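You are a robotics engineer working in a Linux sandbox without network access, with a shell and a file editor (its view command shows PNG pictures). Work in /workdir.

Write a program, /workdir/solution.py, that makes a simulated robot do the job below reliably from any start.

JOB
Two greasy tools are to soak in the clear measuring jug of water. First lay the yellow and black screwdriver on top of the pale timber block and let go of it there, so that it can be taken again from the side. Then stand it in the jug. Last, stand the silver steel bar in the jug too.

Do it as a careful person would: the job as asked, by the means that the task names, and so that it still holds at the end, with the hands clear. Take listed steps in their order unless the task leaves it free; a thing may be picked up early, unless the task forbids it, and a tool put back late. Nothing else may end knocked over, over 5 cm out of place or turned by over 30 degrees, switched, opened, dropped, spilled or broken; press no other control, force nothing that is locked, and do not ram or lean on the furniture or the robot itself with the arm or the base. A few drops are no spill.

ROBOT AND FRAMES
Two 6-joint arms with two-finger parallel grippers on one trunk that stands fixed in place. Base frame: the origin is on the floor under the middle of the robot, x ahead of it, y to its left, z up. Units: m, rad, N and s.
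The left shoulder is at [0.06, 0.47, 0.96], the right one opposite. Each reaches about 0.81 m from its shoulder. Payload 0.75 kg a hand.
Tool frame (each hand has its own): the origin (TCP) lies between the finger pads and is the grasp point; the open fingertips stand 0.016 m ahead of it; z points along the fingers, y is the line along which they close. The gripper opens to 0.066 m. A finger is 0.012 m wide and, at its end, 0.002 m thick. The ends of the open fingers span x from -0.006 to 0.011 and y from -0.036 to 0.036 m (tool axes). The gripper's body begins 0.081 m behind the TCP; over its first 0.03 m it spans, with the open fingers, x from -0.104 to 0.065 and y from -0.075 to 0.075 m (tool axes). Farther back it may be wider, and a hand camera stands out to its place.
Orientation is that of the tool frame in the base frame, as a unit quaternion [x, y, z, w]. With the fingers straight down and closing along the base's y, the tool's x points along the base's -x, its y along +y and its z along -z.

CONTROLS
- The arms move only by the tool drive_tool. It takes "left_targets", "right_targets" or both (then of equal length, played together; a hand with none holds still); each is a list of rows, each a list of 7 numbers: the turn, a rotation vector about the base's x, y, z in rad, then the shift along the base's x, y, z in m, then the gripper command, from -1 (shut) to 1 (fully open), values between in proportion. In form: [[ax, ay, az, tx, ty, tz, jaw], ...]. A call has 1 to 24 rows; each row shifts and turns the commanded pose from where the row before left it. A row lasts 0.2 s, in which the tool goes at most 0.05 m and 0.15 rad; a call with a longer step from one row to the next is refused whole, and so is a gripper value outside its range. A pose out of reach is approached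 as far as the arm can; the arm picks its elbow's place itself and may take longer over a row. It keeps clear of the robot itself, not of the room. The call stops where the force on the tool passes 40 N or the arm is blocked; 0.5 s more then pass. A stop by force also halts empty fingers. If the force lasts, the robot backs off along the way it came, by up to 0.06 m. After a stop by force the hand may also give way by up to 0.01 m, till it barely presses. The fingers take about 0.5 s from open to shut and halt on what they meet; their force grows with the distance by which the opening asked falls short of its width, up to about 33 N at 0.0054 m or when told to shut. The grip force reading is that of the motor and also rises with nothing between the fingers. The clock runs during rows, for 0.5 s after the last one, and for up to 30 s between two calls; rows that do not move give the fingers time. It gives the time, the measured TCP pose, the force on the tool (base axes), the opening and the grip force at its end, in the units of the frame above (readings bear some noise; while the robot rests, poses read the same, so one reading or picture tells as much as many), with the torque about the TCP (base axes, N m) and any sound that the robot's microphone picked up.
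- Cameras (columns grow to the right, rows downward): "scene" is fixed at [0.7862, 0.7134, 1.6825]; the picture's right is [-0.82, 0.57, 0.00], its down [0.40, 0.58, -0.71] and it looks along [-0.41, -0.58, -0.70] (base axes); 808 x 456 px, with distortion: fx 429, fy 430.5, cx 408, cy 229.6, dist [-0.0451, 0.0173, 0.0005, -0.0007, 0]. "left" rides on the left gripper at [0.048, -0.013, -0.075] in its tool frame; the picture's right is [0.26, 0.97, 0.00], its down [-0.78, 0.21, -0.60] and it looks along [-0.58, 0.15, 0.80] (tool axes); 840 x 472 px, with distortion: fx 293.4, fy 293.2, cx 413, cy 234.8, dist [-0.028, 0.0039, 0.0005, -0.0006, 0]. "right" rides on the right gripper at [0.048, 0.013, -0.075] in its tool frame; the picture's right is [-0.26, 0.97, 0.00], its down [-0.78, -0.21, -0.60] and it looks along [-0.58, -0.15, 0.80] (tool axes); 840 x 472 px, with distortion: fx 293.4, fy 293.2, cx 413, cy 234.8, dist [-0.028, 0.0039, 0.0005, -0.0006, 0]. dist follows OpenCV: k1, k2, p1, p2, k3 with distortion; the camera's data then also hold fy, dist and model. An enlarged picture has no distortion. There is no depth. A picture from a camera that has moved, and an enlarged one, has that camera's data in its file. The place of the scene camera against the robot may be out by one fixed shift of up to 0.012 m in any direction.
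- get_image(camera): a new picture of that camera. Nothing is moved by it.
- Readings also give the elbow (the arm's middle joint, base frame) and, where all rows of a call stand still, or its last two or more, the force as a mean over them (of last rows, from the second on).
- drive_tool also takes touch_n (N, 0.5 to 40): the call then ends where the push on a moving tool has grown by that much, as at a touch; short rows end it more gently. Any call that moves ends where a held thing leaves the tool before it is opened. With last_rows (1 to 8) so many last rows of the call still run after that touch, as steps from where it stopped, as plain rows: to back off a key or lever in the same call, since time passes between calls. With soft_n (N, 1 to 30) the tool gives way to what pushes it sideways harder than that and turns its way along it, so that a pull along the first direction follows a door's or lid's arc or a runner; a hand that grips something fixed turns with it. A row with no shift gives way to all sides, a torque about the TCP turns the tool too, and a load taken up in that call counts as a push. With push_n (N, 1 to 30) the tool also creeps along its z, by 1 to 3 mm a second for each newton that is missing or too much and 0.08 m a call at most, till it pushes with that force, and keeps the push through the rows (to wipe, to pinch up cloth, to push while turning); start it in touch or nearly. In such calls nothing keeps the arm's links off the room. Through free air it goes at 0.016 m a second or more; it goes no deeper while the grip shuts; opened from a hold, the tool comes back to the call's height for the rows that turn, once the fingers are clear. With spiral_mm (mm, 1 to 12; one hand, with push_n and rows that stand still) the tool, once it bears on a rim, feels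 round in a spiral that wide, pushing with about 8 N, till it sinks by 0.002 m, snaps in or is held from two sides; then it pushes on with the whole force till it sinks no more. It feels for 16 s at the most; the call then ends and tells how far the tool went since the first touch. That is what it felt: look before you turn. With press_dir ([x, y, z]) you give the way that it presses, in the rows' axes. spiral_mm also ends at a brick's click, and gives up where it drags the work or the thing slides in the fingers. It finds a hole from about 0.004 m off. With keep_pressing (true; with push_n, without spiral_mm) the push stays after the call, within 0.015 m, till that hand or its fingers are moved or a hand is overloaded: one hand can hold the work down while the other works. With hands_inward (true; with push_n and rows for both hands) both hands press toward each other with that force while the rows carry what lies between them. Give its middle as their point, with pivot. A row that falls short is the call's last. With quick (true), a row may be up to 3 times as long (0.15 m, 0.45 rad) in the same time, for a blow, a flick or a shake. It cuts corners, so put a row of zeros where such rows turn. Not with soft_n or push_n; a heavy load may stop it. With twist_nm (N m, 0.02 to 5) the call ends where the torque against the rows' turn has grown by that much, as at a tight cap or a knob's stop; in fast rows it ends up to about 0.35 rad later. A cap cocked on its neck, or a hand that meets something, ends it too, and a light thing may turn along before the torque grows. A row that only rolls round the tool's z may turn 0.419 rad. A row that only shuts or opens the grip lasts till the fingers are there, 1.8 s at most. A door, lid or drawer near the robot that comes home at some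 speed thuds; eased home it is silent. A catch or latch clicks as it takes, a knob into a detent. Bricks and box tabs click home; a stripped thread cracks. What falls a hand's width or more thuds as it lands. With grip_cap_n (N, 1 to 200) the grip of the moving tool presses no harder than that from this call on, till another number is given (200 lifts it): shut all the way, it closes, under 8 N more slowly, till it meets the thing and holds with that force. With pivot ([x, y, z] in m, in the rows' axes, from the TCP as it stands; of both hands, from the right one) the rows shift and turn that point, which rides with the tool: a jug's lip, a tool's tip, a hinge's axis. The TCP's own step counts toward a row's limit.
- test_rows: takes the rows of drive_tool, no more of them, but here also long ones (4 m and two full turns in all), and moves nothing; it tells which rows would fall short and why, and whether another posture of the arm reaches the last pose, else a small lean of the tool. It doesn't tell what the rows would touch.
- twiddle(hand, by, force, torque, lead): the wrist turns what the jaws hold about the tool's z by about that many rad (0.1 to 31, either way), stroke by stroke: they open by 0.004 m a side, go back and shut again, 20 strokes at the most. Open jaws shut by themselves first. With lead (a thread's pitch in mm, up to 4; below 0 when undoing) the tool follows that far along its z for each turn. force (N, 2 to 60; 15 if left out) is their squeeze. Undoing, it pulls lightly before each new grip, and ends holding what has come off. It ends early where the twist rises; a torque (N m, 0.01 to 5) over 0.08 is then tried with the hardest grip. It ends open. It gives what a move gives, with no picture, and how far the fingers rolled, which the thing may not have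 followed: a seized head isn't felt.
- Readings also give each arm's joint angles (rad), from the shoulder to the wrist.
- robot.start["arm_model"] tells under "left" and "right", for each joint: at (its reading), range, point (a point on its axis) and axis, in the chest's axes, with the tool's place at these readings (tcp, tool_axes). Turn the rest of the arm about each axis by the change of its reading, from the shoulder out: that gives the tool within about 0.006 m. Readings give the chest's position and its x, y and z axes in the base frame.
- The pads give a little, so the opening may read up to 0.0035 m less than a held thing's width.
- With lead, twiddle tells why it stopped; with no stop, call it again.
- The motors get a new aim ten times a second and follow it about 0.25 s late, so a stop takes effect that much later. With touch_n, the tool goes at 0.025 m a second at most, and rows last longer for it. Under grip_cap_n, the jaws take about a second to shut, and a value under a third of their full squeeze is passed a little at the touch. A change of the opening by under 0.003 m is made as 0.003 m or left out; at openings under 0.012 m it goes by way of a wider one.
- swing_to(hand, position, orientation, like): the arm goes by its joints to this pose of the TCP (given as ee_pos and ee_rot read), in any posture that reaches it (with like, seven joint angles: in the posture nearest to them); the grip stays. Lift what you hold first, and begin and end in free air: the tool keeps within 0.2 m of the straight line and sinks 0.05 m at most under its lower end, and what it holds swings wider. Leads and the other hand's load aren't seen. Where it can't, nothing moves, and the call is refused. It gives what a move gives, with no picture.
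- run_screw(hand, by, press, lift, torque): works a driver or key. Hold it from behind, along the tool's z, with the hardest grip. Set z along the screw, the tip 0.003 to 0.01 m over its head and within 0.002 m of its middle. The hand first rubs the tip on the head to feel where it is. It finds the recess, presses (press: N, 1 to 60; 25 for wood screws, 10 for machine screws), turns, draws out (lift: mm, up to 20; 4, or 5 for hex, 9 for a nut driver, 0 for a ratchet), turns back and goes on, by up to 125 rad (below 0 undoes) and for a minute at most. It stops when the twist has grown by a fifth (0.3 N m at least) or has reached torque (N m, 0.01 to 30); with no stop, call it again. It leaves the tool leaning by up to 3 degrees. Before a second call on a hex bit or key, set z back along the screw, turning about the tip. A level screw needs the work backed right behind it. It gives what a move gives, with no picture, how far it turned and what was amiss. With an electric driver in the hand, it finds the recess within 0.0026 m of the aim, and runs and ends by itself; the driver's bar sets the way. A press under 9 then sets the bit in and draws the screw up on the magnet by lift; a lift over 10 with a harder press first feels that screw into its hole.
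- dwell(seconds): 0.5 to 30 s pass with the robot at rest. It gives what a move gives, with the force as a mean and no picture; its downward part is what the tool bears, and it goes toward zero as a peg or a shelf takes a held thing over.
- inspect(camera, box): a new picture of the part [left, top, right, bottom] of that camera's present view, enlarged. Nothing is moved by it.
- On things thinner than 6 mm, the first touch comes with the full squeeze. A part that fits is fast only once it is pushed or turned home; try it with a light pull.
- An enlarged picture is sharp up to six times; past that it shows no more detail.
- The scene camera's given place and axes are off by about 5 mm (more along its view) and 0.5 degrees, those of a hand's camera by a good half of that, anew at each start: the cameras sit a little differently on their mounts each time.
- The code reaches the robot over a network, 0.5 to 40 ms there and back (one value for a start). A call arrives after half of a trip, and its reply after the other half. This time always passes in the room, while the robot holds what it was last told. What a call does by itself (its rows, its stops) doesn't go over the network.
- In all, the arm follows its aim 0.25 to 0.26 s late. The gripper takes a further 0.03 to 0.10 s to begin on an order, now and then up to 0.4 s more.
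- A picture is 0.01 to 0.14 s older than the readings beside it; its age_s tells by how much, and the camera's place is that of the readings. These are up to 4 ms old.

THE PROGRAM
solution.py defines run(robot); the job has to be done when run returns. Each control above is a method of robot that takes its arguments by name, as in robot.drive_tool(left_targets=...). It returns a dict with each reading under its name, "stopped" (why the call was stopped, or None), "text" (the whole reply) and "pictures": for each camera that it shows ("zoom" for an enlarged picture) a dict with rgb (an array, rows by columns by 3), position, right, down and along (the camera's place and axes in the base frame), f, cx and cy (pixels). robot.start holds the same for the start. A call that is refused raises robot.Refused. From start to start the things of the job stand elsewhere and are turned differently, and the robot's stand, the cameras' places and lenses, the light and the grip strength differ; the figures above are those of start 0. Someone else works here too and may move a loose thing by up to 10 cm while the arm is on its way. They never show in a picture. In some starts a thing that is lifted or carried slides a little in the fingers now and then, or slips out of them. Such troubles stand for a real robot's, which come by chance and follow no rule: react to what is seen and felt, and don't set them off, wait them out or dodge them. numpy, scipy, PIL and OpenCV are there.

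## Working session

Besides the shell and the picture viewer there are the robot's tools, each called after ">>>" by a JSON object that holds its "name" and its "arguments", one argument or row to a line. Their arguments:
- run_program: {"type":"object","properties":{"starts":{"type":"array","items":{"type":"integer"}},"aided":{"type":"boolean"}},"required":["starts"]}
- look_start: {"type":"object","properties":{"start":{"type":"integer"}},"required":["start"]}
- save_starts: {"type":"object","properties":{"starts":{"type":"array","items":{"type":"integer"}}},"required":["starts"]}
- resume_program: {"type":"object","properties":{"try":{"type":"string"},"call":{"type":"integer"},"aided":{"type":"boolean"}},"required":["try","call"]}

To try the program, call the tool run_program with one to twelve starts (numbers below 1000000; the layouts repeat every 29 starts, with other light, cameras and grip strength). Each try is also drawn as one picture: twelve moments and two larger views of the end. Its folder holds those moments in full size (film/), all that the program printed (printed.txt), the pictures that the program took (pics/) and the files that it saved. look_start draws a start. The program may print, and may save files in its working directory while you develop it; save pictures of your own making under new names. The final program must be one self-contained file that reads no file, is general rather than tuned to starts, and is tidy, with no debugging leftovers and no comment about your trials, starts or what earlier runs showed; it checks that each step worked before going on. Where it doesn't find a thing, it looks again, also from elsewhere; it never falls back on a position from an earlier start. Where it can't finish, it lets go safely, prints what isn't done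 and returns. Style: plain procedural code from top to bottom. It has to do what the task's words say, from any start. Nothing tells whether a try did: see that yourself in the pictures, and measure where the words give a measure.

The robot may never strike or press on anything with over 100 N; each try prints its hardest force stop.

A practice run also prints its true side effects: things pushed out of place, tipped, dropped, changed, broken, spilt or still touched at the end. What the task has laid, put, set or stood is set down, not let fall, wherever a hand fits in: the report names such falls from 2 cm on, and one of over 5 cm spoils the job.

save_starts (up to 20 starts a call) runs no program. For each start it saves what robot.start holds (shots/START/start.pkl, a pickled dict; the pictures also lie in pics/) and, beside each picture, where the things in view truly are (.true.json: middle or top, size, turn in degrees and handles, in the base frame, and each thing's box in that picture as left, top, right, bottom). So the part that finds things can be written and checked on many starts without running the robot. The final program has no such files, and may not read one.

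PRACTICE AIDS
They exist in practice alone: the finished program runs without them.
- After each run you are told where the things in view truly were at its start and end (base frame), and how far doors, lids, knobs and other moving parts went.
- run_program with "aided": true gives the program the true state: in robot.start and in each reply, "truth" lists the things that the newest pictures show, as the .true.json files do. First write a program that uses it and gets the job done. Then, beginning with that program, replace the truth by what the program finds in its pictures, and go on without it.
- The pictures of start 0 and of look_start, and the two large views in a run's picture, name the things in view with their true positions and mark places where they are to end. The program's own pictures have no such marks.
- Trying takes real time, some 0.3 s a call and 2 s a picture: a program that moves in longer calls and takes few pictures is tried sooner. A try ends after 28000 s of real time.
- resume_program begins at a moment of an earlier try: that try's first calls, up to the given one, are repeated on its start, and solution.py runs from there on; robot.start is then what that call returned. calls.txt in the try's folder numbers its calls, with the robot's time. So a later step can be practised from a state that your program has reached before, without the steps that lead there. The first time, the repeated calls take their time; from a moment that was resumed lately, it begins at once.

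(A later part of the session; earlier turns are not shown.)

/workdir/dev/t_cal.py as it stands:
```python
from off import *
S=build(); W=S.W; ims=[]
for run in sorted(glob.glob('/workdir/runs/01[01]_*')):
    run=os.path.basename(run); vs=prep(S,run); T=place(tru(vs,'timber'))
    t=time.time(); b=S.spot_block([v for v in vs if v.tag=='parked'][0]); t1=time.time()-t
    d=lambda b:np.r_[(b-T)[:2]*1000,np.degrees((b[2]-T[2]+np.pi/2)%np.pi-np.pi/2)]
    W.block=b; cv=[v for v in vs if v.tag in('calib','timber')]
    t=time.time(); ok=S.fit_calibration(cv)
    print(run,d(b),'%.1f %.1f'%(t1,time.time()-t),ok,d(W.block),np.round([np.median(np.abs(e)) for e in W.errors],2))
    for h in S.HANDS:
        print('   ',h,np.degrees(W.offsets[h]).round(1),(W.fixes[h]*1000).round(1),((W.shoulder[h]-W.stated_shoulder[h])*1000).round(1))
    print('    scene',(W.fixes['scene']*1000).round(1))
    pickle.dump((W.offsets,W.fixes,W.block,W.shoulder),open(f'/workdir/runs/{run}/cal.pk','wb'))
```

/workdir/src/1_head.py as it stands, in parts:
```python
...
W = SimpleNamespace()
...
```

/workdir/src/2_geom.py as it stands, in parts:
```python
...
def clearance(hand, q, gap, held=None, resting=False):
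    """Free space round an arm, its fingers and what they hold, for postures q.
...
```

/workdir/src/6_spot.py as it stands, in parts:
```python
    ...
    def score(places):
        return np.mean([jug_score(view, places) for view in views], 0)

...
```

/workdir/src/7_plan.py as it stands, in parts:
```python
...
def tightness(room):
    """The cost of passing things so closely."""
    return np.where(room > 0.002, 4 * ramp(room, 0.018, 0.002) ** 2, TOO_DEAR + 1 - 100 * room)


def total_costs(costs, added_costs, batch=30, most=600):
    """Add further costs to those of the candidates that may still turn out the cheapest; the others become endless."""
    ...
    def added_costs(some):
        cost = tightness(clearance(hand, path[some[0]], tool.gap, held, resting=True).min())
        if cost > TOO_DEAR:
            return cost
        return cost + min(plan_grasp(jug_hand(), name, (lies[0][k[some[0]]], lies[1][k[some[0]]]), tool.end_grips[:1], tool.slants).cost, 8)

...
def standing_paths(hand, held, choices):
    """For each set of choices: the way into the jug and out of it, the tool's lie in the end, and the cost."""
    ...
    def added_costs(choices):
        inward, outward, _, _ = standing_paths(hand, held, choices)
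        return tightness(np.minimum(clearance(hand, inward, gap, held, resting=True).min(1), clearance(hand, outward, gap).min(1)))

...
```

```bash
cd /workdir && cat src/5_block.py src/6_spot.py
```

```text
# ---------------------------------------------------------------- fitting models to pictures


def best_of(score, candidates, count=1):
    """The candidates that score highest."""
    scores = np.concatenate([score(part) for part in np.array_split(candidates, len(candidates) // 1500 + 1)])
    return candidates[np.argsort(-scores)[:count]]


def refine(score, guess, spread, rounds=8):
    """Improve a guess by random trials in a shrinking neighbourhood."""
    for k in range(rounds):
        trials = guess + W.random.normal(size=(150, len(guess))) * spread * 0.7 ** k
        guess = best_of(score, np.r_[[guess], trials])[0]
    return guess


def probe(view, image, points):
    """An image's values where points appear, and whether they are in plain sight."""
    pixels = project(view, points)
    return sample(image, pixels), sample(view.free, pixels) > 0.99


def edge_match(view, points, directions):
    """How well, from -1 to 1, the edges at points run in those directions, and whether the points are in plain sight."""
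    field, seen = probe(view, view.edges, points)
    x, y = np.moveaxis(unit(project(view, points + 0.001 * directions) - project(view, points)), -1, 0)
    return field[..., 0] * (x * x - y * y) + field[..., 1] * 2 * x * y, seen


def placed(places, points):
    """Points given about each of many places (x, y, yaw), in the base frame."""
    return points @ inverse(turn(2, places[..., 2])) + spot(places)[..., None, :]


# ---------------------------------------------------------------- the block, and calibration on it


def block_outline(view, places, count):
    """Points on the block's edges, the edges' directions, outward normals and whether they are on its outline."""
    middle, half = BLOCK_BOX.mean(0), np.ptp(BLOCK_BOX, axis=0) / 2 - BLOCK_BEVEL
    axis, first, second, along = grid(range(3), (-1, 1), (-1, 1), np.linspace(-1, 1, 2 * count + 1)[1::2])
    sides = np.eye(3)[(axis + 1) % 3] * first[:, None], np.eye(3)[(axis + 2) % 3] * second[:, None]
    points = placed(places, middle + half * (sides[0] + sides[1] + np.eye(3)[axis] * along[:, None]))
    edges, *sides = (v @ inverse(turn(2, places[..., 2])) for v in (np.eye(3)[axis], *sides))
    sight = points - view.place
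    normals = unit(np.cross(edges, sight))
    normals *= np.sign(dot(normals, sides[0] + sides[1]))[..., None]
    return points, edges, normals, dot(sides[0], sight) * dot(sides[1], sight) < 0


def block_score(view, places, width):
    """The share of the block's outline that has wood just inside it and none just outside."""
    points, _, normals, on_outline = block_outline(view, places, 4)
    inside, seen = probe(view, view.wood, points - width * normals)
    outside, _ = probe(view, view.wood, points + width * normals)
    return ((inside - outside) * (seen & on_outline)).sum(-1) / on_outline.sum(-1)


def spot_block(view):
    """The block's rough place in a view, or None."""
    x, y = grid(np.arange(0.1, 0.7, 0.01), np.arange(-0.4, 0.55, 0.01))
    wooden = probe(view, view.wood, np.c_[x, y, 0 * x + TABLE + 0.06][:, None] + 0.02 * heading(np.arange(6)))[0].mean(1) > 0.6
    if not wooden.any():
        return None
    k, yaw = grid(np.flatnonzero(wooden), np.arange(0, np.pi, 0.15))
    place = best_of(lambda places: block_score(view, places, 0.012), np.c_[x[k], y[k], yaw])[0]
    place = refine(lambda places: block_score(view, places, 0.004), place, [0.006, 0.006, 0.06], 5)
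    return place if block_score(view, place, 0.012) > 0.4 else None


def block_edges(view, place, reach):
    """Look for the block's outline within reach of where it is expected.

    Gives points on the edges and the edges' directions, about the block, and the rays that they were seen along.
    """
    points, edges, normals, on_outline = block_outline(view, place, 14)
    offsets = np.linspace(-1, 1, 61) * (reach + 0.003)
    across = points[:, None] + offsets[:, None] * normals[:, None]
    wood, seen = probe(view, view.wood, across)
    change = length(np.gradient(cv2.blur(probe(view, view.light, across)[0], (5, 1)), axis=1))
    step = cv2.filter2D(wood, -1, np.sign(-np.arange(-14.0, 15))[None] / 14, borderType=cv2.BORDER_REPLICATE)
    strength = np.maximum(step, 0) * change * cv2.erode(seen.astype(np.uint8), np.ones((1, 15), np.uint8))
    peak = strength.argmax(1)
    rows = np.arange(len(peak))
    good = on_outline & (seen.mean(1) > 0.7) & (step[rows, peak] > 0.25) & (np.abs(offsets[peak]) < reach)
    rays = unit(across[rows, peak] - view.place) @ view.axes
    return to_local(place, points[good]), edges[good] @ turn(2, place[2]), rays[good]


def edge_errors(camera_place, camera_axes, place, found):
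    """The angles by which rays miss the block's edges."""
    points, edges, rays = found
    planes = unit(np.cross(edges @ turn(2, place[2]).T, from_local(place, points) - camera_place))
    return dot(planes, rays @ camera_axes.T)


def fit_block(views, place):
    """The block's exact place in calibrated views."""
    for reach in (0.012, 0.004):
        found = [block_edges(view, place, reach) for view in views]
        place = least_squares(
            lambda x: np.concatenate([x - place] + [edge_errors(v.place, v.axes, x, f) / 0.002 for v, f in zip(views, found)]),
            place, loss="soft_l1").x
    return place


def fingertip_rays(views):
    """The rays along which a hand's camera sees the near corners of its open fingertips."""
    view = views[0]
    brightest = cv2.GaussianBlur(np.max([v.rgb.max(-1) for v in views], 0), (0, 0), 0.7)
    p, R, _ = forward(view.camera, view.joints[view.camera] + W.offsets[view.camera])
    x, y = grid(np.linspace(-0.012, 0.012, 97), np.linspace(-0.01, 0.01, 81))
    rays = []
    for corner in FINGERTIPS:
        points = p + (corner + np.c_[x, y * np.sign(corner[1]), 0 * x]) @ R.T
        patch = probe(view, brightest, points)[0].reshape(97, 81)
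        dark = cv2.threshold(patch, 0, 1, cv2.THRESH_BINARY_INV + cv2.THRESH_OTSU)[1]
        _, labels, sizes, _ = cv2.connectedComponentsWithStats(dark)
        outward = np.where(labels.ravel() == 1 + sizes[1:, 4].argmax(), x - 0.6 * y, -1)
        rays.append(unit(points[outward > outward.max() - 0.0003].mean(0) - view.place) @ view.axes)
    return np.array(rays)


def fingertip_errors(hand, rays):
    place, axes = corrected_mount(hand)
    return (unit(FINGERTIPS - place) @ axes - rays).ravel() / 0.003


def set_calibration(values):
    W.block, W.fixes["scene"] = values[:3], values[3:9]
    for hand, part in zip(HANDS, values[9:].reshape(2, 15)):
        W.offsets[hand], W.fixes[hand], W.shoulder[hand] = part[:6], part[6:12], W.stated_shoulder[hand] + part[12:]


def calibration_errors(values, views, found, tips):
    """For each view, how far the block's edges are from where these values put them, in units of their scatter."""
    set_calibration(values)
    errors = []
    for view, edges in zip(views, found):
        scatter = 0.005 if view.camera in HANDS else 0.001
        errors.append(edge_errors(*camera_pose(view.camera, view.joints), W.block, edges) / scatter)
    return errors + [fingertip_errors(hand, rays) for hand, rays in tips.items()]


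def fit_calibration(views):
    """Fit the joints' offsets, the cameras' mounts and the block's place to views of the block.

    Tells whether all views agree on them.
    """
    for_arm = np.r_[0.02, 0.008, 0.008, 0.05, 0.03, 0.04, np.repeat([0.003, 0.004, 0.005], 3)]
    likely = np.r_[np.ones(3), np.full(6, 0.007), for_arm, for_arm]
    values = first = np.r_[W.block, np.zeros(36)]
    for reach in (0.04, 0.02, 0.008, 0.004, 0.003):
        set_calibration(values)
        found = [block_edges(place_view(view), W.block, reach) for view in views]
        tips = {hand: fingertip_rays([v for v in views if v.camera == hand]) for hand in HANDS if reach < 0.01}
        values = least_squares(
            lambda x: np.r_[np.arcsinh(2 * np.concatenate(calibration_errors(x, views, found, tips))) / 2, (x - first) / likely],
            values, x_scale=0.01, max_nfev=12).x
    errors = calibration_errors(values, views, found, tips)
    W.errors = errors  # DEBUG
    for view in views:
        place_view(view)
    return all((np.abs(error) < 1).sum() >= 12 for error in errors[:len(views)])


# ---------------------------------------------------------------- telling the things in pictures


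def seen_mean(values, seen):
    """The mean of the values that were seen; it fades where most were not."""
    return (values * seen).sum(-1) / np.maximum(seen.sum(-1), 0.6 * seen.shape[-1])


def panel_score(views, places):
    points = spot(places, TABLE)[..., None, :] + PANEL_MARKS[:, :3]
    matches = []
    for view in views:
        tint, seen = probe(view, view.tint, points)
        matches.append(seen * ramp(dot(unit(tint), unit(PANEL_MARKS[:, 3:])), 0.75, 0.92) * ramp(length(tint), 0.2, 0.5))
    return (0.8 * np.max(matches, 0) + 0.2 * np.mean(matches, 0)).mean(-1)


def spot_panel(views):
    """The control panel's place, or None."""
    places = np.stack(grid(np.arange(0.35, 0.85, 0.003), np.arange(-0.1, 0.55, 0.003), 0.0), -1)
    place = np.median(best_of(lambda some: panel_score(views, some), places, 7), 0)
    note("panel", place, panel_score(views, place))  # DEBUG
    return place if panel_score(views, place) > 0.55 else None


def jug_score(view, places):
    """How well the water's edge, the rim, the near half of the foot and the two sides show."""
    axis = spot(places)[..., None, :]
    near = yaw_of(view.place - axis)
    parts = []
    for z, half_arc, count in ((JUG_WATER, 3.04, 30), (JUG_RIM, 3.0, 20), (TABLE + 0.001, 1.1, 9)):
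        angles = near + np.linspace(-half_arc, half_arc, count)
        radius = jug_radius(z) + (-0.0015 if z == JUG_WATER else 0.001)
        parts.append(edge_match(view, axis + z * UP + radius * heading(angles), heading(angles + np.pi / 2)))
    side, z = grid((-1, 1), np.linspace(TABLE + 0.015, JUG_RIM - 0.02, 7))
    outward = heading(near + side * np.arccos(np.minimum(0.056 / length((view.place - axis)[..., :2]), 1)))
    parts.append(edge_match(view, axis + z[:, None] * UP + (jug_radius(z)[:, None] + 0.001) * outward, UP + 0.055 * outward))
    return seen_mean(*np.concatenate(parts, -1))


def handle_score(view, places):
    """How well the jug's handle and spout show."""
    side, z = grid((-1, 1), np.linspace(TABLE + 0.025, TABLE + 0.11, 8))
    middles = placed(places, np.c_[0 * z + 0.096, 0 * z, z])
    across = unit(np.cross(UP, middles - view.place))
    half_width = 0.0105 - 0.004 * dot(across, heading(places[..., 2:])) ** 2
    handle = edge_match(view, middles + (side * half_width)[..., None] * across, UP)
    angles = np.linspace(-0.6, 0.6, 10)
    lip = placed(places, JUG_RIM * UP - (JUG_RADII[1] + spout_bulge(angles))[:, None] * heading(angles))
    return seen_mean(*np.concatenate([handle, edge_match(view, lip, unit(np.gradient(lip, axis=-2)))], -1))


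def spot_jug(views, near=None):
    """The jug's place and the yaw of its handle, or None."""
    def score(places):
        return np.mean([jug_score(view, places) for view in views], 0)

    middle, reach = ((0.5, -0.08), 0.34) if near is None else (near[:2], 0.14)
    places = middle + np.stack(grid(*[np.arange(-reach, reach, 0.004)] * 2), -1)
    place = refine(score, best_of(score, places)[0], 0.002, 4)
    note("jug", place, [round(float(jug_score(view, place)), 2) for view in views])  # DEBUG
    if score(place) < 0.25:
        return None
    turned = np.stack(grid(*place, np.arange(0, 2 * np.pi, 0.02)), -1)
    return best_of(lambda some: np.sum([handle_score(view, some) for view in views], 0), turned)[0]


def tool_score(view, name, middles, directions):
    """How much a view looks like the tool at each of these places, about 1 at best."""
    toward = view.place - middles
    side = unit(np.cross(directions, toward))
    axes = np.stack([directions + 0 * side, side, np.cross(side, directions)], -2)
    total = 0
    for kind, weight, first, last, offsets in TOOLS[name].marks:
        s, offset, sign = grid(np.linspace(first, last, 3 + int((last - first) / 0.012)), offsets, (-1, 1))
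        bulge = np.sqrt(np.maximum(np.interp(s, *TOOLS[name].profile) ** 2 - offset ** 2, 0))
        points = middles[..., None, :] + np.c_[s, sign * offset, bulge] @ axes
        if kind == "lengthwise":
            values, seen = edge_match(view, points, directions[..., None, :])
        else:
            values, seen = probe(view, getattr(view, kind), points)
        total = total + weight * np.where(seen, values, 0.45).mean(-1)
    return total


def as_lie(values):
    """A tool's middle and direction from x, y, z, yaw and dip."""
    return values[..., :3], heading(values[..., 3], values[..., 4])


def bare_table(view):
    """A copy of a view in which the block, the jug and the furniture count as hidden."""
    corners = np.stack(grid((0, 1), (0, 1), (0, 1)), -1), np.arange(3)
    angle, z = grid(np.arange(0, 6.2, 0.4), (TABLE, JUG_RIM))
    bare = SimpleNamespace(**{**vars(view), "free": view.free.copy()})
    things = [from_local(W.block, BLOCK_BOX[corners]), spot(W.jug, z) + jug_radius(z)[:, None] * heading(angle)]
    for points in things + [from_local(W.panel, box[corners]) for box in FURNITURE_BOXES[[0, 3]]]:
        if depth_of(view, points).min() > 0.02:
            cv2.fillConvexPoly(bare.free, cv2.convexHull(project(view, points).astype(np.int32)), 0)
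    return bare


def tool_guesses(view, name, level, near):
    """Places (x, y, z, yaw, dip) at which a view hints at the tool lying at that level."""
    low, high = W.panel[:2] + TABLE_AREA if near is None else (near[:2] - 0.16, near[:2] + 0.16)
    points = np.stack(grid(*map(np.arange, low + 0.015, high, (0.003, 0.003)), level + TOOLS[name].height), -1)
    if level > TABLE:
        points = points[box_distance(to_local(W.block, points), BLOCK_BOX) < 0.04]
    else:
        points = points[(furniture_distance(points) > 0) & (np.min([length(points - W.shoulder[h]) for h in HANDS], 0) < 0.68)]
    points = points[depth_of(view, points) / view.focal[0] < TOOLS[name].coarsest]
    hint, seen = probe(view, view.busy if name == "bar" else view.yellow, points)
    k, yaw = grid(np.flatnonzero(seen & (hint > 0.4)), np.arange(0, 2 * np.pi, 0.07))
    guesses = np.c_[points[k] + 0.01 * heading(yaw), yaw, 0 * yaw]
    if name == "bar":
        for s in (-0.01, 0.045, -0.055):
            middles, directions = as_lie(guesses)
            guesses = guesses[edge_match(view, middles + s * directions, directions)[0] > 0.25]
    else:
        middles, directions = as_lie(guesses)
        guesses = guesses[probe(view, view.dark, middles - 0.045 * directions)[0] > 0.3]
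    return guesses


def spot_tool(views, name, level, near=None):
    """The best match for the tool lying at that level, led by the first view: its score and its lie."""
    views = [bare_table(view) if level == TABLE else view for view in views]

    def first_score(values):
        return tool_score(views[0], name, *as_lie(values))

    guesses = tool_guesses(views[0], name, level, near)
    if not len(guesses):
        return 0.0, None
    guesses, matches = best_of(first_score, guesses, 2000), []
    while len(guesses) and len(matches) < 4:
        matches.append(refine(first_score, guesses[0], np.array([0.003, 0.003, 0, 0.04, 0]), 5))
        alike = (length(guesses[:, :2] - guesses[0, :2]) < 0.04) & (np.cos(guesses[:, 3] - guesses[0, 3]) > 0.8)
        guesses = guesses[~alike]
    W.matches = [(m, first_score(m)) for m in matches]  # DEBUG
    best = best_of(first_score, np.array(matches))[0]
    return first_score(best), as_lie(best)
```

```bash
cd /workdir && cat src/7_plan.py dev/debug.py dev/collect.py dev/off.py dev/util.py dev/t_plan.py
```

```text
# ---------------------------------------------------------------- planning how to take and set down


def strain(q):
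    """The cost of postures that are near the joints' limits or stretched out."""
    room = joint_room(q)
    return np.where(room > 0, ramp(room, 0.25, 0.0) + ramp(q[..., 2], 1.1, 0.45), np.inf)


def tightness(room):
    """The cost of passing things so closely."""
    return np.where(room > 0.002, 4 * ramp(room, 0.018, 0.002) ** 2, TOO_DEAR + 1 - 100 * room)


def total_costs(costs, added_costs, batch=30, most=600):
    """Add further costs to those of the candidates that may still turn out the cheapest; the others become endless."""
    totals, order = np.full(len(costs), np.inf), np.argsort(costs)
    for first in range(0, min(len(order), most), batch):
        some = order[first:first + batch]
        if costs[some[0]] >= totals.min():
            break
        totals[some] = costs[some] + added_costs(some)
    return totals


def cheapest(costs, added_costs, batch=30):
    totals = total_costs(costs, added_costs, batch)
    return totals.argmin(), totals.min()


def plan_grasp(hand, name, lie, grips, slants, flips=(1, -1)):
    """The best way to grip a lying tool at one of these places along it, with the fingers at one of these slants to it."""
    tool = TOOLS[name]
    s, slant, flip, lean = grid(grips, np.radians(slants), flips, np.radians([0, 6, -6, 13, -13, 21, -21, 30, -30]))
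    onward = -np.sign(s)[:, None] * lie[1]
    R = frame(onward, -UP) @ turn(0, lean) @ turn(2, slant) @ facing(0.0, 0.0, flip * np.pi / 2)
    lowest = (R[:, 2] @ (finger_points(tool.gap, FINGER[:1, 0]).reshape(-1, 3) - PAD).T).min(1)
    depth = np.maximum((np.interp(s, *tool.profile) - 0.0015 + lowest) / R[:, 2, 2], 0.004)
    p = lie[0] + s[:, None] * lie[1] - apply(R, PAD) - depth[:, None] * R[:, :, 2]
    q = joints_for(hand, p, R)
    away, up = straight(hand, q, -0.065 * R[:, :, 2]), straight(hand, q, 0.04 * UP, 2)
    path = np.concatenate([q[:, None], away, up], 1)
    costs = (strain(path).max(1) + 2 * np.abs(lean) + np.abs(slant - slant[0]) + 20 * np.abs(s - s[0])
             + np.where(depth < 0.016, 2 * ramp(depth, 0.011, 0.016), np.inf))
    k, cost = cheapest(costs, lambda some: tightness(clearance(hand, path[some], tool.gap, resting=True).min(1)))
    return SimpleNamespace(cost=cost, hand=hand, name=name, approach=[*away[k, ::-1], q[k]], lift=up[k],
                           held=(name, ((lie[0] - p[k]) @ R[k], lie[1] @ R[k])))


def block_lies(name):
    """Ways for a tool to lie on the block, and their costs: off its middle, near its edges or over them."""
    x, y, yaw = grid((0, -0.03, 0.03), (0, -0.022, 0.022), np.radians(np.arange(0, 360, 10)))
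    middles, directions = np.c_[x, y, 0 * x + BLOCK_TOP + TOOLS[name].height], heading(yaw)
    along = np.r_[TOOLS[name].middle_grips[0], TOOLS[name].profile[0][0] + 0.02, TOOLS[name].profile[0][-1]]
    inside = (BLOCK_BOX[1, :2] - np.abs(middles[:, None] + along[:, None] * directions[:, None])[..., :2]).min(-1)
    costs = 10 * np.hypot(x, y) + ramp(inside, np.array([0.05, 0.02, 0.02]), np.array([0.02, -0.02, -0.03])) @ [3, 1, 1.5]
    return from_local(W.block, middles), heading(yaw + W.block[2]), costs


def table_lies(name, near):
    """Ways for a tool to lie on a free part of the table, and their costs."""
    x, y, yaw = grid(*[np.arange(-0.3, 0.31, 0.05)] * 2, np.radians(np.arange(0, 360, 20)))
    middles = spot(near, TABLE + TOOLS[name].height) + np.c_[x, y, 0 * x]
    inside = (middles[:, :2] - W.panel[:2] - TABLE_AREA[0]).min(1)
    free = (inside > 0.08) & (room_distance(middles, 0.08) > 0.07)
    return middles[free], heading(yaw[free]), (3 * np.hypot(x, y) + ramp(inside, 0.15, 0.08))[free]


def plan_laying(hand, held, lies):
    """The best of these lies for the held tool, such that the hand by the jug can take it again from the side."""
    name, (middle, direction) = held
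    tool = TOOLS[name]
    k, roll = grid(np.arange(len(lies[0])), np.radians([0, 12, -12, 25, -25, 180]))
    under = np.cross(direction, [0, 1, 0]) * np.sign(direction[0])
    R = frame(lies[1][k], -UP) @ turn(0, roll) @ frame(direction, under).T
    lowest = (R[:, 2] @ (finger_points(tool.gap, FINGER[:2, 0]).reshape(-1, 3) - middle).T).min(1) + tool.height
    drop = np.maximum(0.002 - lowest, 0.001)
    q = joints_for(hand, lies[0][k] + drop[:, None] * UP - apply(R, middle), R)
    up = straight(hand, q, 0.05 * UP - 0.015 * R[:, :, 2])
    path = np.concatenate([up[:, ::-1], q[:, None]], 1)

    def added_costs(some):
        cost = tightness(clearance(hand, path[some[0]], tool.gap, held, resting=True).min())
        if cost > TOO_DEAR:
            return cost
        return cost + min(plan_grasp(jug_hand(), name, (lies[0][k[some[0]]], lies[1][k[some[0]]]), tool.end_grips[:1], tool.slants).cost, 8)

    costs = lies[2][k] + strain(path).max(1) + 2 * np.abs(np.sin(roll)) + np.where(drop < 0.015, 200 * drop, np.inf)
    best, cost = cheapest(costs, added_costs, 1)
    return SimpleNamespace(cost=cost, approach=path[best], retreat=up[best], gap=tool.gap, lie=(lies[0][k[best]], lies[1][k[best]]))


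def jug_hand():
    return min(HANDS, key=lambda hand: length(W.shoulder[hand][:2] - W.jug[:2]) + 0.1 * (hand == "left"))


def leaning(name, feet, toward):
    """The angle at which a tool leans on the jug's wall toward that yaw, with its foot so far from the jug's middle."""
    ahead = dot(feet, heading(toward))
    radius = JUG_RADII[1] - 0.002 - max(TOOLS[name].profile[1])
    return np.arctan2(np.sqrt(np.maximum(radius ** 2 - dot(feet, feet) + ahead ** 2, 0)) - ahead, JUG_RIM - JUG_FLOOR)


def standing_paths(hand, held, choices):
    """For each set of choices: the way into the jug and out of it, the tool's lie in the end, and the cost."""
    name, (middle, direction) = held
    toward, behind, aside, slack, drop, swing, pour, entry = choices.T
    half, sign = TOOLS[name].profile[0][-1], np.sign(middle @ direction)
    bearing = yaw_of(spot(W.jug) - W.shoulder[hand])
    feet = apply(turn(2, toward), np.c_[-behind, aside, 0 * aside])
    lean = leaning(name, feet, toward)
    R = frame(-heading(toward, lean - slack - np.pi / 2), heading(bearing + swing))
    R = R @ frame(sign * direction, np.cross(direction, [0, 1, 0]) * np.sign(direction[0])).T
    # The tool goes in tilted toward the arm, which takes less reach, and is righted as it sinks.
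    out = np.array([1, 0.85, 0.65, 0.45, 0.25, 0.1, 0])
    tilted = turn(2, bearing) @ turn(1, -pour[:, None] * out) @ turn(2, -bearing) @ R[:, None]
    low = spot(W.jug, JUG_FLOOR + drop) + feet
    high = spot(W.jug, JUG_RIM + 0.028) + entry[:, None] * heading(bearing)
    inward = joints_for(hand, low[:, None] + out[:, None] * (high - low)[:, None] - apply(tilted, middle + sign * half * direction), tilted)
    outward = straight(hand, inward[:, -1], 0.015 * UP - 0.075 * R[:, :, 2])
    rising = heading(toward, lean - np.pi / 2)
    costs = (strain(np.concatenate([inward, outward], 1)).max(1) + 0.4 * pour + 90 * drop + 20 * np.abs(aside)
             + (slack / 0.22) ** 2 + ramp(lean, 0.36, 0.5) + np.where(lean - slack > 0.07, 0, np.inf))
    if name == "screwdriver":
        costs += 3 * ramp(np.cos(toward - bearing), 0.1, -1.0) + 0.5 * ramp(behind, 0.01, 0.0)
    return inward, outward, (spot(low, JUG_FLOOR) + half * rising, -sign * rising), costs


def plan_standing(hand, held):
    """The best way to stand the held tool in the jug. The screwdriver is to lean out of the bar's way."""
    low = np.array([-4, 0.0, -0.022, 0.03, 0.002, -np.pi, 0.0, -0.03])
    high = np.array([4, 0.026, 0.022, 0.28, 0.013, np.pi, 1.1, 0.02])
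    step = np.minimum(1.5 * (high - low), 2.5)
    gap = 2 * np.interp(-held[1][0] @ held[1][1], *TOOLS[held[0]].profile) + 0.012

    def added_costs(choices):
        inward, outward, _, _ = standing_paths(hand, held, choices)
        return tightness(np.minimum(clearance(hand, inward, gap, held, resting=True).min(1), clearance(hand, outward, gap).min(1)))

    trials = W.random.uniform(low, high, (4000, 8))
    for spread in (0.15, 0.12, 0.09, 0.06, 0.04, 0):
        totals = total_costs(standing_paths(hand, held, trials)[3], lambda some: added_costs(trials[some]), most=180)
        cost, parents = totals.min(), trials[np.argsort(totals)[np.arange(90) ** 2 // 1500]]
        trials = np.clip(np.r_[parents[:1], parents[1:] + spread * step * W.random.normal(size=(89, 8))], low, high)
    inward, outward, lies, _ = standing_paths(hand, held, trials[:1])
    W.choice = trials[0]  # DEBUG
    return SimpleNamespace(cost=cost, approach=inward[0], retreat=outward[0], gap=gap, lie=(lies[0][0], lies[1][0]))


def plan_top_grasp(name, lie):
    """The best way for either hand to take a tool from above, near its centre of gravity."""
    return min((plan_grasp(hand, name, lie, TOOLS[name].middle_grips, (90, 75, 105, 60, 120)) for hand in HANDS),
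               key=lambda plan: plan.cost)


def plan_side_grasp(name, lie):
    """The best way to take a tool from the side, by one end, such that it can be stood in the jug."""
    tool = TOOLS[name]
    plans, costs = [], []
    for hand, s, slant, flip in zip(*grid(HANDS, tool.end_grips, tool.slants, (1, -1))):
        plans.append(plan_grasp(str(hand), name, lie, [s], [slant], [flip]))
        costs.append(plans[-1].cost + 0.02 * abs(slant - tool.slants[0]) + (hand != jug_hand()) + 0.8)
    k, cost = cheapest(np.array(costs), lambda some: max(plan_standing(plans[some[0]].hand, plans[some[0]].held).cost - 0.8, 0), 1)
    plans[k].cost = cost
    return plans[k]

import pickle, copy, time
np.set_printoptions(suppress=True, precision=3, linewidth=220)
_F = []; _N = [0]; _T0 = time.time()
def note(*a):
    if not _F: _F.append(open("notes.txt", "w"))
    print("%6.1f" % getattr(W, "reading", {}).get("clock", 0), *a, file=_F[0], flush=True)
def keep(view, reply=None):
    _N[0] += 1
    view.number = _N[0]
    view.truth = (reply or {}).get("truth"); view.tag = getattr(W, "tag", "")
    state = {k: v for k, v in W.__dict__.items() if k not in ("robot", "whole", "random", "views")}
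    slim = SimpleNamespace(**{k: v for k, v in view.__dict__.items() if k == 'rgb' or not (isinstance(v, np.ndarray) and v.size > 10000)})
    pickle.dump((slim, state), open("view%03d.pkl" % _N[0], "wb"))
    return view
_TRUTH = {}
def truth(name):
    for t in W.robot.start.get("truth", []): _TRUTH.setdefault(t["name"], t)
    for t in W.reading.get("truth", []): _TRUTH[t["name"]] = t
    key = {"bar": "extension bar"}.get(name, name)
    hits = [t for n, t in _TRUTH.items() if key in n]
    return hits[0] if hits else None


TOOLS={}
def run(robot):
    begin(robot)
    C=lambda n: np.array(truth(n)["centre"])
    Y=lambda n: np.radians(truth(n)["yaw"])
    W.tag="start"; keep(W.whole["scene"],robot.start)
    keep(W.whole["left"],robot.start);keep(W.whole["right"],robot.start)
    for h in HANDS: park(h)
    W.tag="parked"; v=look("scene")
    for t in v.truth: _TRUTH[t["name"]]=t
    for h in HANDS:
        v=look(h)
        for t in v.truth: _TRUTH[t["name"]]=t
    for n,r in (("timber",.17),("jug",.13),("bar",.11),("screwd",.13)):
        if truth(n): W.tag=n; look("scene",C(n),r)
    for h in HANDS:
        for roll,dip,dist in ((0.8,1.2,.36),(2.4,.7,.38),(-.8,.6,.36),(-2.4,1.0,.36)):
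            q,s=viewpoints(h,C("timber"),dist)
            k=np.argmin(np.abs(q[:,5]-roll)+2*np.abs(np.arcsin(-s[:,2])-dip)+.5*np.abs(q[:,3]))
            travel(h,q[k]); W.tag="calib"; v=look(h)
            for t in v.truth: _TRUTH[t["name"]]=t
        W.block=np.r_[C("timber")[:2],Y("timber")]
        W.jug=np.r_[(C("jug")-.021*heading(Y("jug")))[:2],Y("jug")]
        for n,dist,dip in (("jug",.33 if h=="right" else .42,.9),("jug",.30 if h=="right" else .45,.5),("screwd" if h=="left" else "bar",.25,1.5),("screwd" if h=="left" else "bar",.33,.9)):
            q,s=viewpoints(h,C(n),dist)
            if not len(q): continue
            k=np.argmin(.1*np.abs(q-joints(h)).sum(1)+2*np.abs(np.arcsin(-s[:,2])-dip))
            travel(h,q[k]); W.tag=n; v=look(h)
            for t in v.truth: _TRUTH[t["name"]]=t
        if h=="left":
            q,s=viewpoints(h,np.array([.58,.2,.92]),.35)
            k=np.argmin(.1*np.abs(q-joints(h)).sum(1)+2*np.abs(np.arcsin(-s[:,2])-1.2))
            travel(h,q[k]); W.tag="panel"; look(h)
        park(h)
import sys,glob,pickle,numpy as np,cv2,time,os
sys.path.insert(0,'/workdir/dev')
from util import mosaic,load
import types
def build(parts=None):
    files=sorted(glob.glob('/workdir/src/[1-9]*.py'))
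    src=''.join(open(f).read() for f in files)
    S=types.ModuleType('sol'); S.note=lambda *a:None; S.keep=lambda v,r=None:v
    open('/tmp/sol_off.py','w').write(src)
    exec(compile(src,'/tmp/sol_off.py','exec'),S.__dict__)
    return S
def views(run):
    out=[]
    for f in sorted(glob.glob(f'/workdir/runs/{run}/view*.pkl')):
        v,st=pickle.load(open(f,'rb')); v.state=st; out.append(v)
    return out
def setstate(S,st):
    import copy
    S.W.__dict__.clear(); S.W.__dict__.update(copy.deepcopy({k:v for k,v in st.items() if k!='reading'})); S.W.reading=st['reading']; S.W.random=np.random.default_rng(0)
def tru(vs,name):
    for v in vs:
        for t in v.truth or []:
            if name in t['name']: return t
def place(t): return np.r_[t['centre'][:2],np.radians(t['yaw'])]
np.set_printoptions(suppress=True,precision=3,linewidth=200)
def prep(S,run):
    vs=views(run); setstate(S,vs[0].state)
    if not hasattr(S.W,'stated_shoulder'): S.W.stated_shoulder=dict(S.W.shoulder)
    if not hasattr(S.W,'cast'): S.W.cast={v.camera:S.colour_cast(v.rgb) for v in vs[:3]}
    for v in vs:
        if v.dist is None and run<'011':
            k=min(1,abs((.88-v.place[2])/v.axes[2,2])/v.focal[0]/S.PIXEL)
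            v.rgb=cv2.resize(v.rgb,None,fx=k,fy=k,interpolation=cv2.INTER_LINEAR); v.focal=v.focal*k; v.middle=(v.middle+.5)*k-.5
    for v in vs: S.add_colours(S.place_view(v))
    return vs
def dots(im,px,col,sc=1,r=1):
    for p in px.reshape(-1,2):
        if np.abs(p).max()<5000: cv2.circle(im,(int(round((p[0]+.5)*sc-.5)),int(round((p[1]+.5)*sc-.5))),r,col,-1)
def calibrated(S,run):
    vs=prep(S,run); W=S.W
    W.offsets,W.fixes,W.block,W.shoulder=pickle.load(open(f'/workdir/runs/{run}/cal.pk','rb'))
    for v in vs: S.place_view(v)
    shift=np.r_[(W.block-place(tru(vs,'timber')))[:2],0]
    return vs,shift
def crop(S,v,middle,radius,size=400):
    c=S.project(v,middle); r=v.focal[0]*radius/S.depth_of(v,middle); k=size/(2*r)
    im=cv2.warpAffine(v.rgb,np.array([[k,0,size/2-k*c[0]],[0,k,size/2-k*c[1]]]),(size,size),flags=cv2.INTER_CUBIC)
    return im,lambda P:(S.project(v,P)-c)*k+size/2
RUNS=[os.path.basename(r) for r in sorted(glob.glob('/workdir/runs/01[01]_*'))]
import json,pickle,numpy as np,cv2
from PIL import Image
def load(i):
    s=pickle.load(open(f'/workdir/shots/{i}/start.pkl','rb'))
    T={}
    for c in ['scene','left','right']:
        for t in json.load(open(f'/workdir/shots/{i}/pics/000_{c}.true.json'))['things']:
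            T.setdefault(t['name'],t)
    return s,T
def project(c,P):
    P=np.asarray(P,float)-np.asarray(c['position'])
    z=P@np.asarray(c['along']); x=P@np.asarray(c['right'])/z; y=P@np.asarray(c['down'])/z
    if c.get('dist') is not None:
        k1,k2,p1,p2,k3=c['dist']; r=x*x+y*y; g=1+k1*r+k2*r*r+k3*r**3
        x,y=x*g+2*p1*x*y+p2*(r+2*x*x), y*g+p1*(r+2*y*y)+2*p2*x*y
    return np.stack([c['f']*x+c['cx'],c.get('fy',c['f'])*y+c['cy']],-1)
def boxpts(t):
    a=np.radians(t['yaw']); R=np.array([[np.cos(a),-np.sin(a),0],[np.sin(a),np.cos(a),0],[0,0,1]])
    s=np.array(t['size'])/2
    return np.array([np.array(t['centre'])+R@(s*[i,j,k]) for i in(-1,1) for j in(-1,1) for k in(-1,1)])
def drawbox(im,c,t,col=(255,0,0),sc=1):
    p=(project(c,boxpts(t))+.5)*sc-.5
    for a in range(8):
        for b in (1,2,4):
            if not a&b: cv2.line(im,tuple(np.round(p[a]).astype(int)),tuple(np.round(p[a|b]).astype(int)),col,1)
def mosaic(ims,n,path):
    h=max(i.shape[0] for i in ims); w=max(i.shape[1] for i in ims)
    W=np.zeros((h*((len(ims)+n-1)//n),w*n,3),np.uint8)
    for k,i in enumerate(ims): W[k//n*h:k//n*h+i.shape[0],k%n*w:k%n*w+i.shape[1]]=i
    Image.fromarray(W).save(path)
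from off import *
from types import SimpleNamespace as NS
from scipy.spatial.transform import Rotation as Ro
S=build(); W=S.W
def setq(h,q):
    p,R,_=S.forward(h,q); W.reading[h+'_ee_pos']=p; W.reading[h+'_ee_rot']=Ro.from_matrix(R).as_quat()
PAN={}
def world(i):
    s,T=load(i); S.take_stock(NS(start=s)) if hasattr(S,'take_stock') else S.begin(NS(start=s)); W.reading=dict(s)
    if i+29<40: T={**load(i+29)[1],**T}
    g=lambda n:[t for k,t in T.items() if n in k]
    W.block=place(g('timber')[0]); W.jug=place(g('jug')[0]); W.jug[:2]-=.0155*S.heading(W.jug[2])[:2]
    W.panel=np.array([.632,.186,0])
    for n,o in(('start b',(0,.084)),('main sw',(.006,-.094)),('jog',(0,0))):
        if g(n): W.panel=np.r_[np.array(g(n)[0]['centre'][:2])-o,0]
    for h in S.HANDS:
        y=.25*np.sign(W.shoulder[h][1]); setq(h,S.joints_for(h,W.shoulder[h]+.24*S.heading(y)+.2*S.UP,S.facing(y,1.3,0.)))
    lie=lambda n,z:(S.spot(place(g(n)[0]),z),S.heading(place(g(n)[0])[2])) if g(n) else None
    return lie('screwd',.875),lie('bar',.868)
def desc(g): return '%s %.1f s%.0f a%.0f x%+d'%(g.hand[0],g.cost,-1000*g.held[1][0]@g.held[1][1],np.degrees(np.arccos(abs(g.held[1][1][2]))),np.sign(g.held[1][0][0]))
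if __name__=='__main__':
  for i in eval(sys.argv[1]):
    sd,bar=world(i); t=time.time(); b=S.yaw_of(S.spot(W.jug)-W.shoulder['right']); o='%2d r%.2f'%(i,S.length(W.jug[:2]-W.shoulder['right'][:2]))
    ch=lambda p:'%.1f to%4.0f sl%.0f dr%.0f sw%.0f po%.0f q3 %.2f'%(p.cost,np.degrees((W.choice[0]-b+np.pi)%(2*np.pi)-np.pi),np.degrees(W.choice[3]),W.choice[4]*1000,np.degrees(W.choice[5]),np.degrees(W.choice[6]),p.approach[:,2].min())
    g=S.plan_top_grasp('screwdriver',sd); l=S.plan_laying(g.hand,g.held,S.block_lies('screwdriver')); o+=' top '+desc(g)+' lay %.1f %3.0f %.0fs'%(l.cost,np.degrees(S.yaw_of(l.lie[1])-W.block[2])%180,time.time()-t)
    g=S.plan_side_grasp('screwdriver',l.lie); p=S.plan_standing(g.hand,g.held); o+=' | '+desc(g)+' '+ch(p); W.tools['screwdriver']=p.lie
    if bar: g=S.plan_side_grasp('bar',bar); t1=time.time(); p=S.plan_standing(g.hand,g.held); o+=' | '+desc(g)+' '+ch(p)+' %.0fs'%(time.time()-t1)
    print(o,'%.0fs'%(time.time()-t),flush=True)
```

```bash
cd /workdir && python - <<'EOF'
import re
p='src/7_plan.py'; s=open(p).read()
s=s.replace("TOO_DEAR + 1 - 100 * room)","TOO_DEAR + 3 - 1000 * room)")
old=s[s.index("    def added_costs(choices):"):s.index("        cost, parents = totals.min()")]
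new='''    def costs_of(choices):
        inward, outward, _, costs = standing_paths(hand, held, choices)
        within_reach = np.isfinite(costs)
        at_bottom = np.zeros(len(costs))
        at_bottom[within_reach] = tightness(clearance(hand, inward[within_reach, -1], gap, held, resting=True))
        return total_costs(costs + at_bottom, lambda some: tightness(np.minimum(
            clearance(hand, inward[some], gap, held, resting=True).min(1), clearance(hand, outward[some], gap).min(1))) - at_bottom[some])

    trials = W.random.uniform(low, high, (6000, 8))
    for spread in (0.15, 0.12, 0.09, 0.06, 0.04, 0):
        totals = costs_of(trials)
'''
s=s.replace(old,new)
s=s.replace("def total_costs(costs, added_costs, batch=30, most=600):","def total_costs(costs, added_costs, batch=30):").replace("min(len(order), most)","min(len(order), 300)")
open(p,'w').write(s)
p='src/6_spot.py'; s=open(p).read()
s=s.replace("if score(place) < 0.25:","if score(place) < 0.42:")
open(p,'w').write(s)
EOF
sed -i 's/01\[01\]_/010_/' dev/off.py dev/t_cal.py
cd dev && export OMP_NUM_THREADS=1 && (python t_plan.py 'range(0,29,2)' > /tmp/a.txt 2>&1 & python t_plan.py 'range(1,29,2)' > /tmp/b.txt 2>&1; wait; sort -n /tmp/a.txt /tmp/b.txt)
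```

```text
 0 r0.65 top l 0.0 s-36 a90 x-1 lay 0.4   0 0s | r 1.4 s-74 a45 x+1 1.2 to -85 sl9 dr3 sw7 po18 q3 0.96 | r 5.1 s62 a50 x-1 3.7 to -77 sl16 dr9 sw-22 po13 q3 0.98 0s 5s
 1 r0.61 top l 0.0 s-40 a90 x+1 lay 1.5  20 0s | r 1.0 s-74 a45 x+1 0.8 to -62 sl9 dr2 sw-3 po15 q3 1.10 | r 3.2 s-67 a50 x-1 2.9 to   6 sl9 dr3 sw21 po29 q3 1.03 0s 4s
 2 r0.61 top l 0.0 s-36 a90 x-1 lay 2.1  50 1s | r 1.4 s-74 a35 x+1 1.1 to -83 sl8 dr2 sw-7 po14 q3 0.92 | r 4.5 s63 a58 x+1 2.8 to -14 sl5 dr10 sw-5 po18 q3 1.10 0s 5s
 3 r0.61 top l 1.4 s-69 a75 x+1 lay 1.8 160 0s | r 1.0 s-74 a45 x+1 0.8 to  76 sl9 dr2 sw24 po13 q3 1.10 | r 4.7 s63 a58 x+1 3.2 to   6 sl6 dr12 sw-7 po20 q3 1.14 0s 4s
 4 r0.62 top l 0.0 s-36 a90 x-1 lay 1.9 160 0s | r 1.0 s-74 a45 x+1 0.8 to  77 sl8 dr2 sw-9 po17 q3 1.09 | r 4.7 s63 a58 x+1 2.9 to  -5 sl5 dr12 sw-13 po16 q3 1.03 0s 4s
 5 r0.61 top l 0.0 s-36 a90 x-1 lay 1.8 170 0s | r 1.0 s-74 a45 x+1 0.8 to -69 sl8 dr2 sw-6 po12 q3 1.10 | r 3.2 s-70 a50 x+1 3.4 to -34 sl9 dr11 sw-18 po17 q3 1.09 0s 7s
 6 r0.58 top l 0.2 s-36 a90 x-1 lay 0.5  10 0s | r 1.0 s-74 a35 x+1 0.8 to  81 sl8 dr2 sw19 po15 q3 1.16 | r 2.8 s-67 a50 x-1 2.9 to  33 sl8 dr9 sw17 po16 q3 1.32 0s 7s
 7 r0.48 top l 0.0 s-36 a90 x-1 lay 0.3  10 0s | r 0.9 s-74 a35 x+1 0.6 to -52 sl7 dr2 sw-28 po13 q3 1.17 | r 3.2 s-70 a50 x+1 2.8 to  40 sl10 dr9 sw51 po9 q3 1.21 1s 5s
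 8 r0.66 top l 0.0 s-36 a90 x-1 lay 0.5 170 0s | r 1.3 s-74 a45 x+1 1.2 to  86 sl8 dr3 sw-2 po13 q3 0.89 | r 3.6 s-65 a58 x-1 3.5 to -23 sl9 dr13 sw-24 po24 q3 0.92 0s 4s
 9 r0.56 top l 0.0 s-36 a90 x-1 lay 3.3 160 0s | r 1.2 s-71 a55 x-1 0.7 to -64 sl8 dr2 sw12 po5 q3 1.28 | r 4.3 s65 a50 x+1 2.6 to  24 sl7 dr4 sw29 po20 q3 1.20 0s 5s
10 r0.60 top l 0.0 s-36 a90 x-1 lay 2.0 160 0s | r 1.0 s-74 a45 x+1 0.8 to -69 sl8 dr2 sw-24 po23 q3 1.13 | r 3.8 s-65 a58 x-1 3.0 to  29 sl7 dr12 sw27 po24 q3 1.24 1s 3s
11 r0.63 top l 0.0 s-36 a90 x-1 lay 2.7  60 1s | r 1.9 s-78 a45 x+1 0.8 to  82 sl8 dr2 sw9 po23 q3 1.09 | r 3.3 s-70 a50 x+1 3.5 to  47 sl11 dr4 sw27 po21 q3 0.82 0s 7s
12 r0.64 top l 0.0 s-40 a90 x+1 lay 2.2 160 0s | r 1.2 s-71 a45 x-1 1.2 to  82 sl8 dr4 sw-25 po15 q3 0.95 | r 5.3 s63 a58 x+1 3.1 to  50 sl10 dr6 sw24 po17 q3 1.05 0s 4s
13 r0.62 top l 0.3 s-35 a75 x-1 lay 2.3  10 0s | r 1.1 s-71 a45 x-1 0.9 to  72 sl9 dr2 sw-14 po19 q3 1.08 | r 3.2 s-68 a58 x+1 3.2 to  41 sl9 dr13 sw30 po39 q3 1.07 0s 5s
14 r0.63 top l 0.0 s-36 a90 x-1 lay 0.4  10 0s | r 1.4 s-74 a45 x+1 1.0 to -76 sl8 dr2 sw5 po23 q3 1.07 | r 5.2 s60 a58 x-1 3.4 to -44 sl10 dr8 sw-18 po14 q3 1.18 0s 4s
15 r0.60 top l 0.0 s-40 a90 x+1 lay 2.4  60 1s | r 1.2 s-74 a35 x+1 1.0 to -86 sl9 dr2 sw7 po14 q3 1.05 | r 4.7 s65 a50 x+1 3.7 to -28 sl8 dr12 sw-19 po15 q3 1.02 0s 5s
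16 r0.65 top l 0.3 s-40 a90 x+1 lay 0.9   0 0s | r 1.3 s-74 a45 x+1 1.2 to  83 sl9 dr2 sw4 po21 q3 0.92 | r 3.7 s-65 a58 x-1 3.2 to -14 sl8 dr11 sw-17 po25 q3 1.02 0s 6s
17 r0.68 top l 0.0 s-36 a90 x-1 lay 4.5  60 0s | r 1.8 s-74 a55 x-1 0.8 to  85 sl8 dr2 sw-11 po11 q3 1.05 | r 4.2 s-70 a50 x+1 4.1 to  16 sl15 dr10 sw-8 po14 q3 0.74 0s 5s
18 r0.72 top l 0.0 s-40 a90 x+1 lay 3.2  10 0s | r 2.0 s-71 a55 x-1 1.8 to -86 sl9 dr3 sw12 po15 q3 0.79 | r 6.1 s-68 a58 x+1 4.5 to -17 sl13 dr13 sw-2 po10 q3 0.63 0s 4s
19 r0.67 top l 1.2 s-31 a60 x-1 lay 0.3   0 0s | r 1.3 s-74 a55 x+1 1.0 to  82 sl9 dr2 sw-10 po18 q3 1.05 | r 5.1 s63 a58 x+1 3.4 to   3 sl8 dr11 sw-12 po22 q3 0.80 0s 5s
20 r0.59 top l 0.0 s-36 a90 x-1 lay 1.1  10 0s | r 1.1 s-72 a35 x-1 1.1 to -83 sl8 dr2 sw19 po31 q3 1.13 | r 2.9 s-68 a58 x+1 2.7 to -41 sl10 dr10 sw-25 po17 q3 1.34 0s 4s
21 r0.60 top l 0.0 s-40 a90 x+1 lay 1.1 170 0s | r 1.0 s-71 a45 x-1 0.8 to -75 sl8 dr2 sw17 po13 q3 1.20 | r 3.0 s-70 a50 x+1 2.8 to   3 sl10 dr5 sw17 po26 q3 1.11 0s 7s
22 r0.66 top l 0.0 s-36 a90 x-1 lay 0.9   0 0s | r 1.2 s-71 a55 x-1 0.9 to  76 sl8 dr2 sw-14 po10 q3 1.08 | r 6.2 s63 a58 x+1 4.0 to -10 sl9 dr10 sw-21 po47 q3 0.87 0s 3s
23 r0.67 top l 0.0 s-36 a90 x-1 lay 4.1 120 1s | r 1.5 s-71 a55 x-1 1.0 to -87 sl8 dr2 sw-19 po16 q3 1.04 | r 3.6 s-68 a58 x+1 3.7 to  -1 sl7 dr7 sw5 po25 q3 0.75 0s 5s
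24 r0.70 top l 0.8 s-39 a75 x-1 lay 1.3 160 0s | r 1.8 s-71 a55 x-1 1.4 to  83 sl8 dr2 sw19 po15 q3 0.93 | r 3.9 s-68 a58 x+1 3.6 to   6 sl11 dr13 sw4 po12 q3 0.75 0s 5s
25 r0.70 top l 0.0 s-36 a90 x-1 lay 0.6 170 0s | r 1.8 s-74 a55 x+1 1.2 to  83 sl9 dr2 sw2 po18 q3 0.84 | r 6.7 s63 a58 x+1 4.4 to  37 sl12 dr10 sw2 po12 q3 0.74 0s 4s
26 r0.57 top l 0.8 s-34 a75 x-1 lay 0.5  10 0s | r 1.1 s-72 a35 x-1 0.9 to  81 sl9 dr3 sw-21 po19 q3 1.21 | r 71.3 s-70 a58 x+1 2.7 to  10 sl7 dr7 sw-2 po10 q3 1.09 0s 2s
27 r0.73 top l 0.0 s-36 a90 x-1 lay 5.6 120 0s | r 2.4 s-74 a55 x+1 2.0 to -85 sl7 dr4 sw1 po18 q3 0.74 | r 7.4 s65 a50 x+1 44.6 to 162 sl11 dr5 sw-19 po21 q3 0.99 0s 4s
28 r0.61 top l 0.0 s-36 a90 x-1 lay 0.8  20 0s | r 1.5 s-74 a35 x+1 1.2 to -86 sl9 dr3 sw-6 po20 q3 1.00 | r 2.7 s-65 a58 x-1 2.8 to -49 sl9 dr11 sw-37 po24 q3 1.04 0s 6s
```

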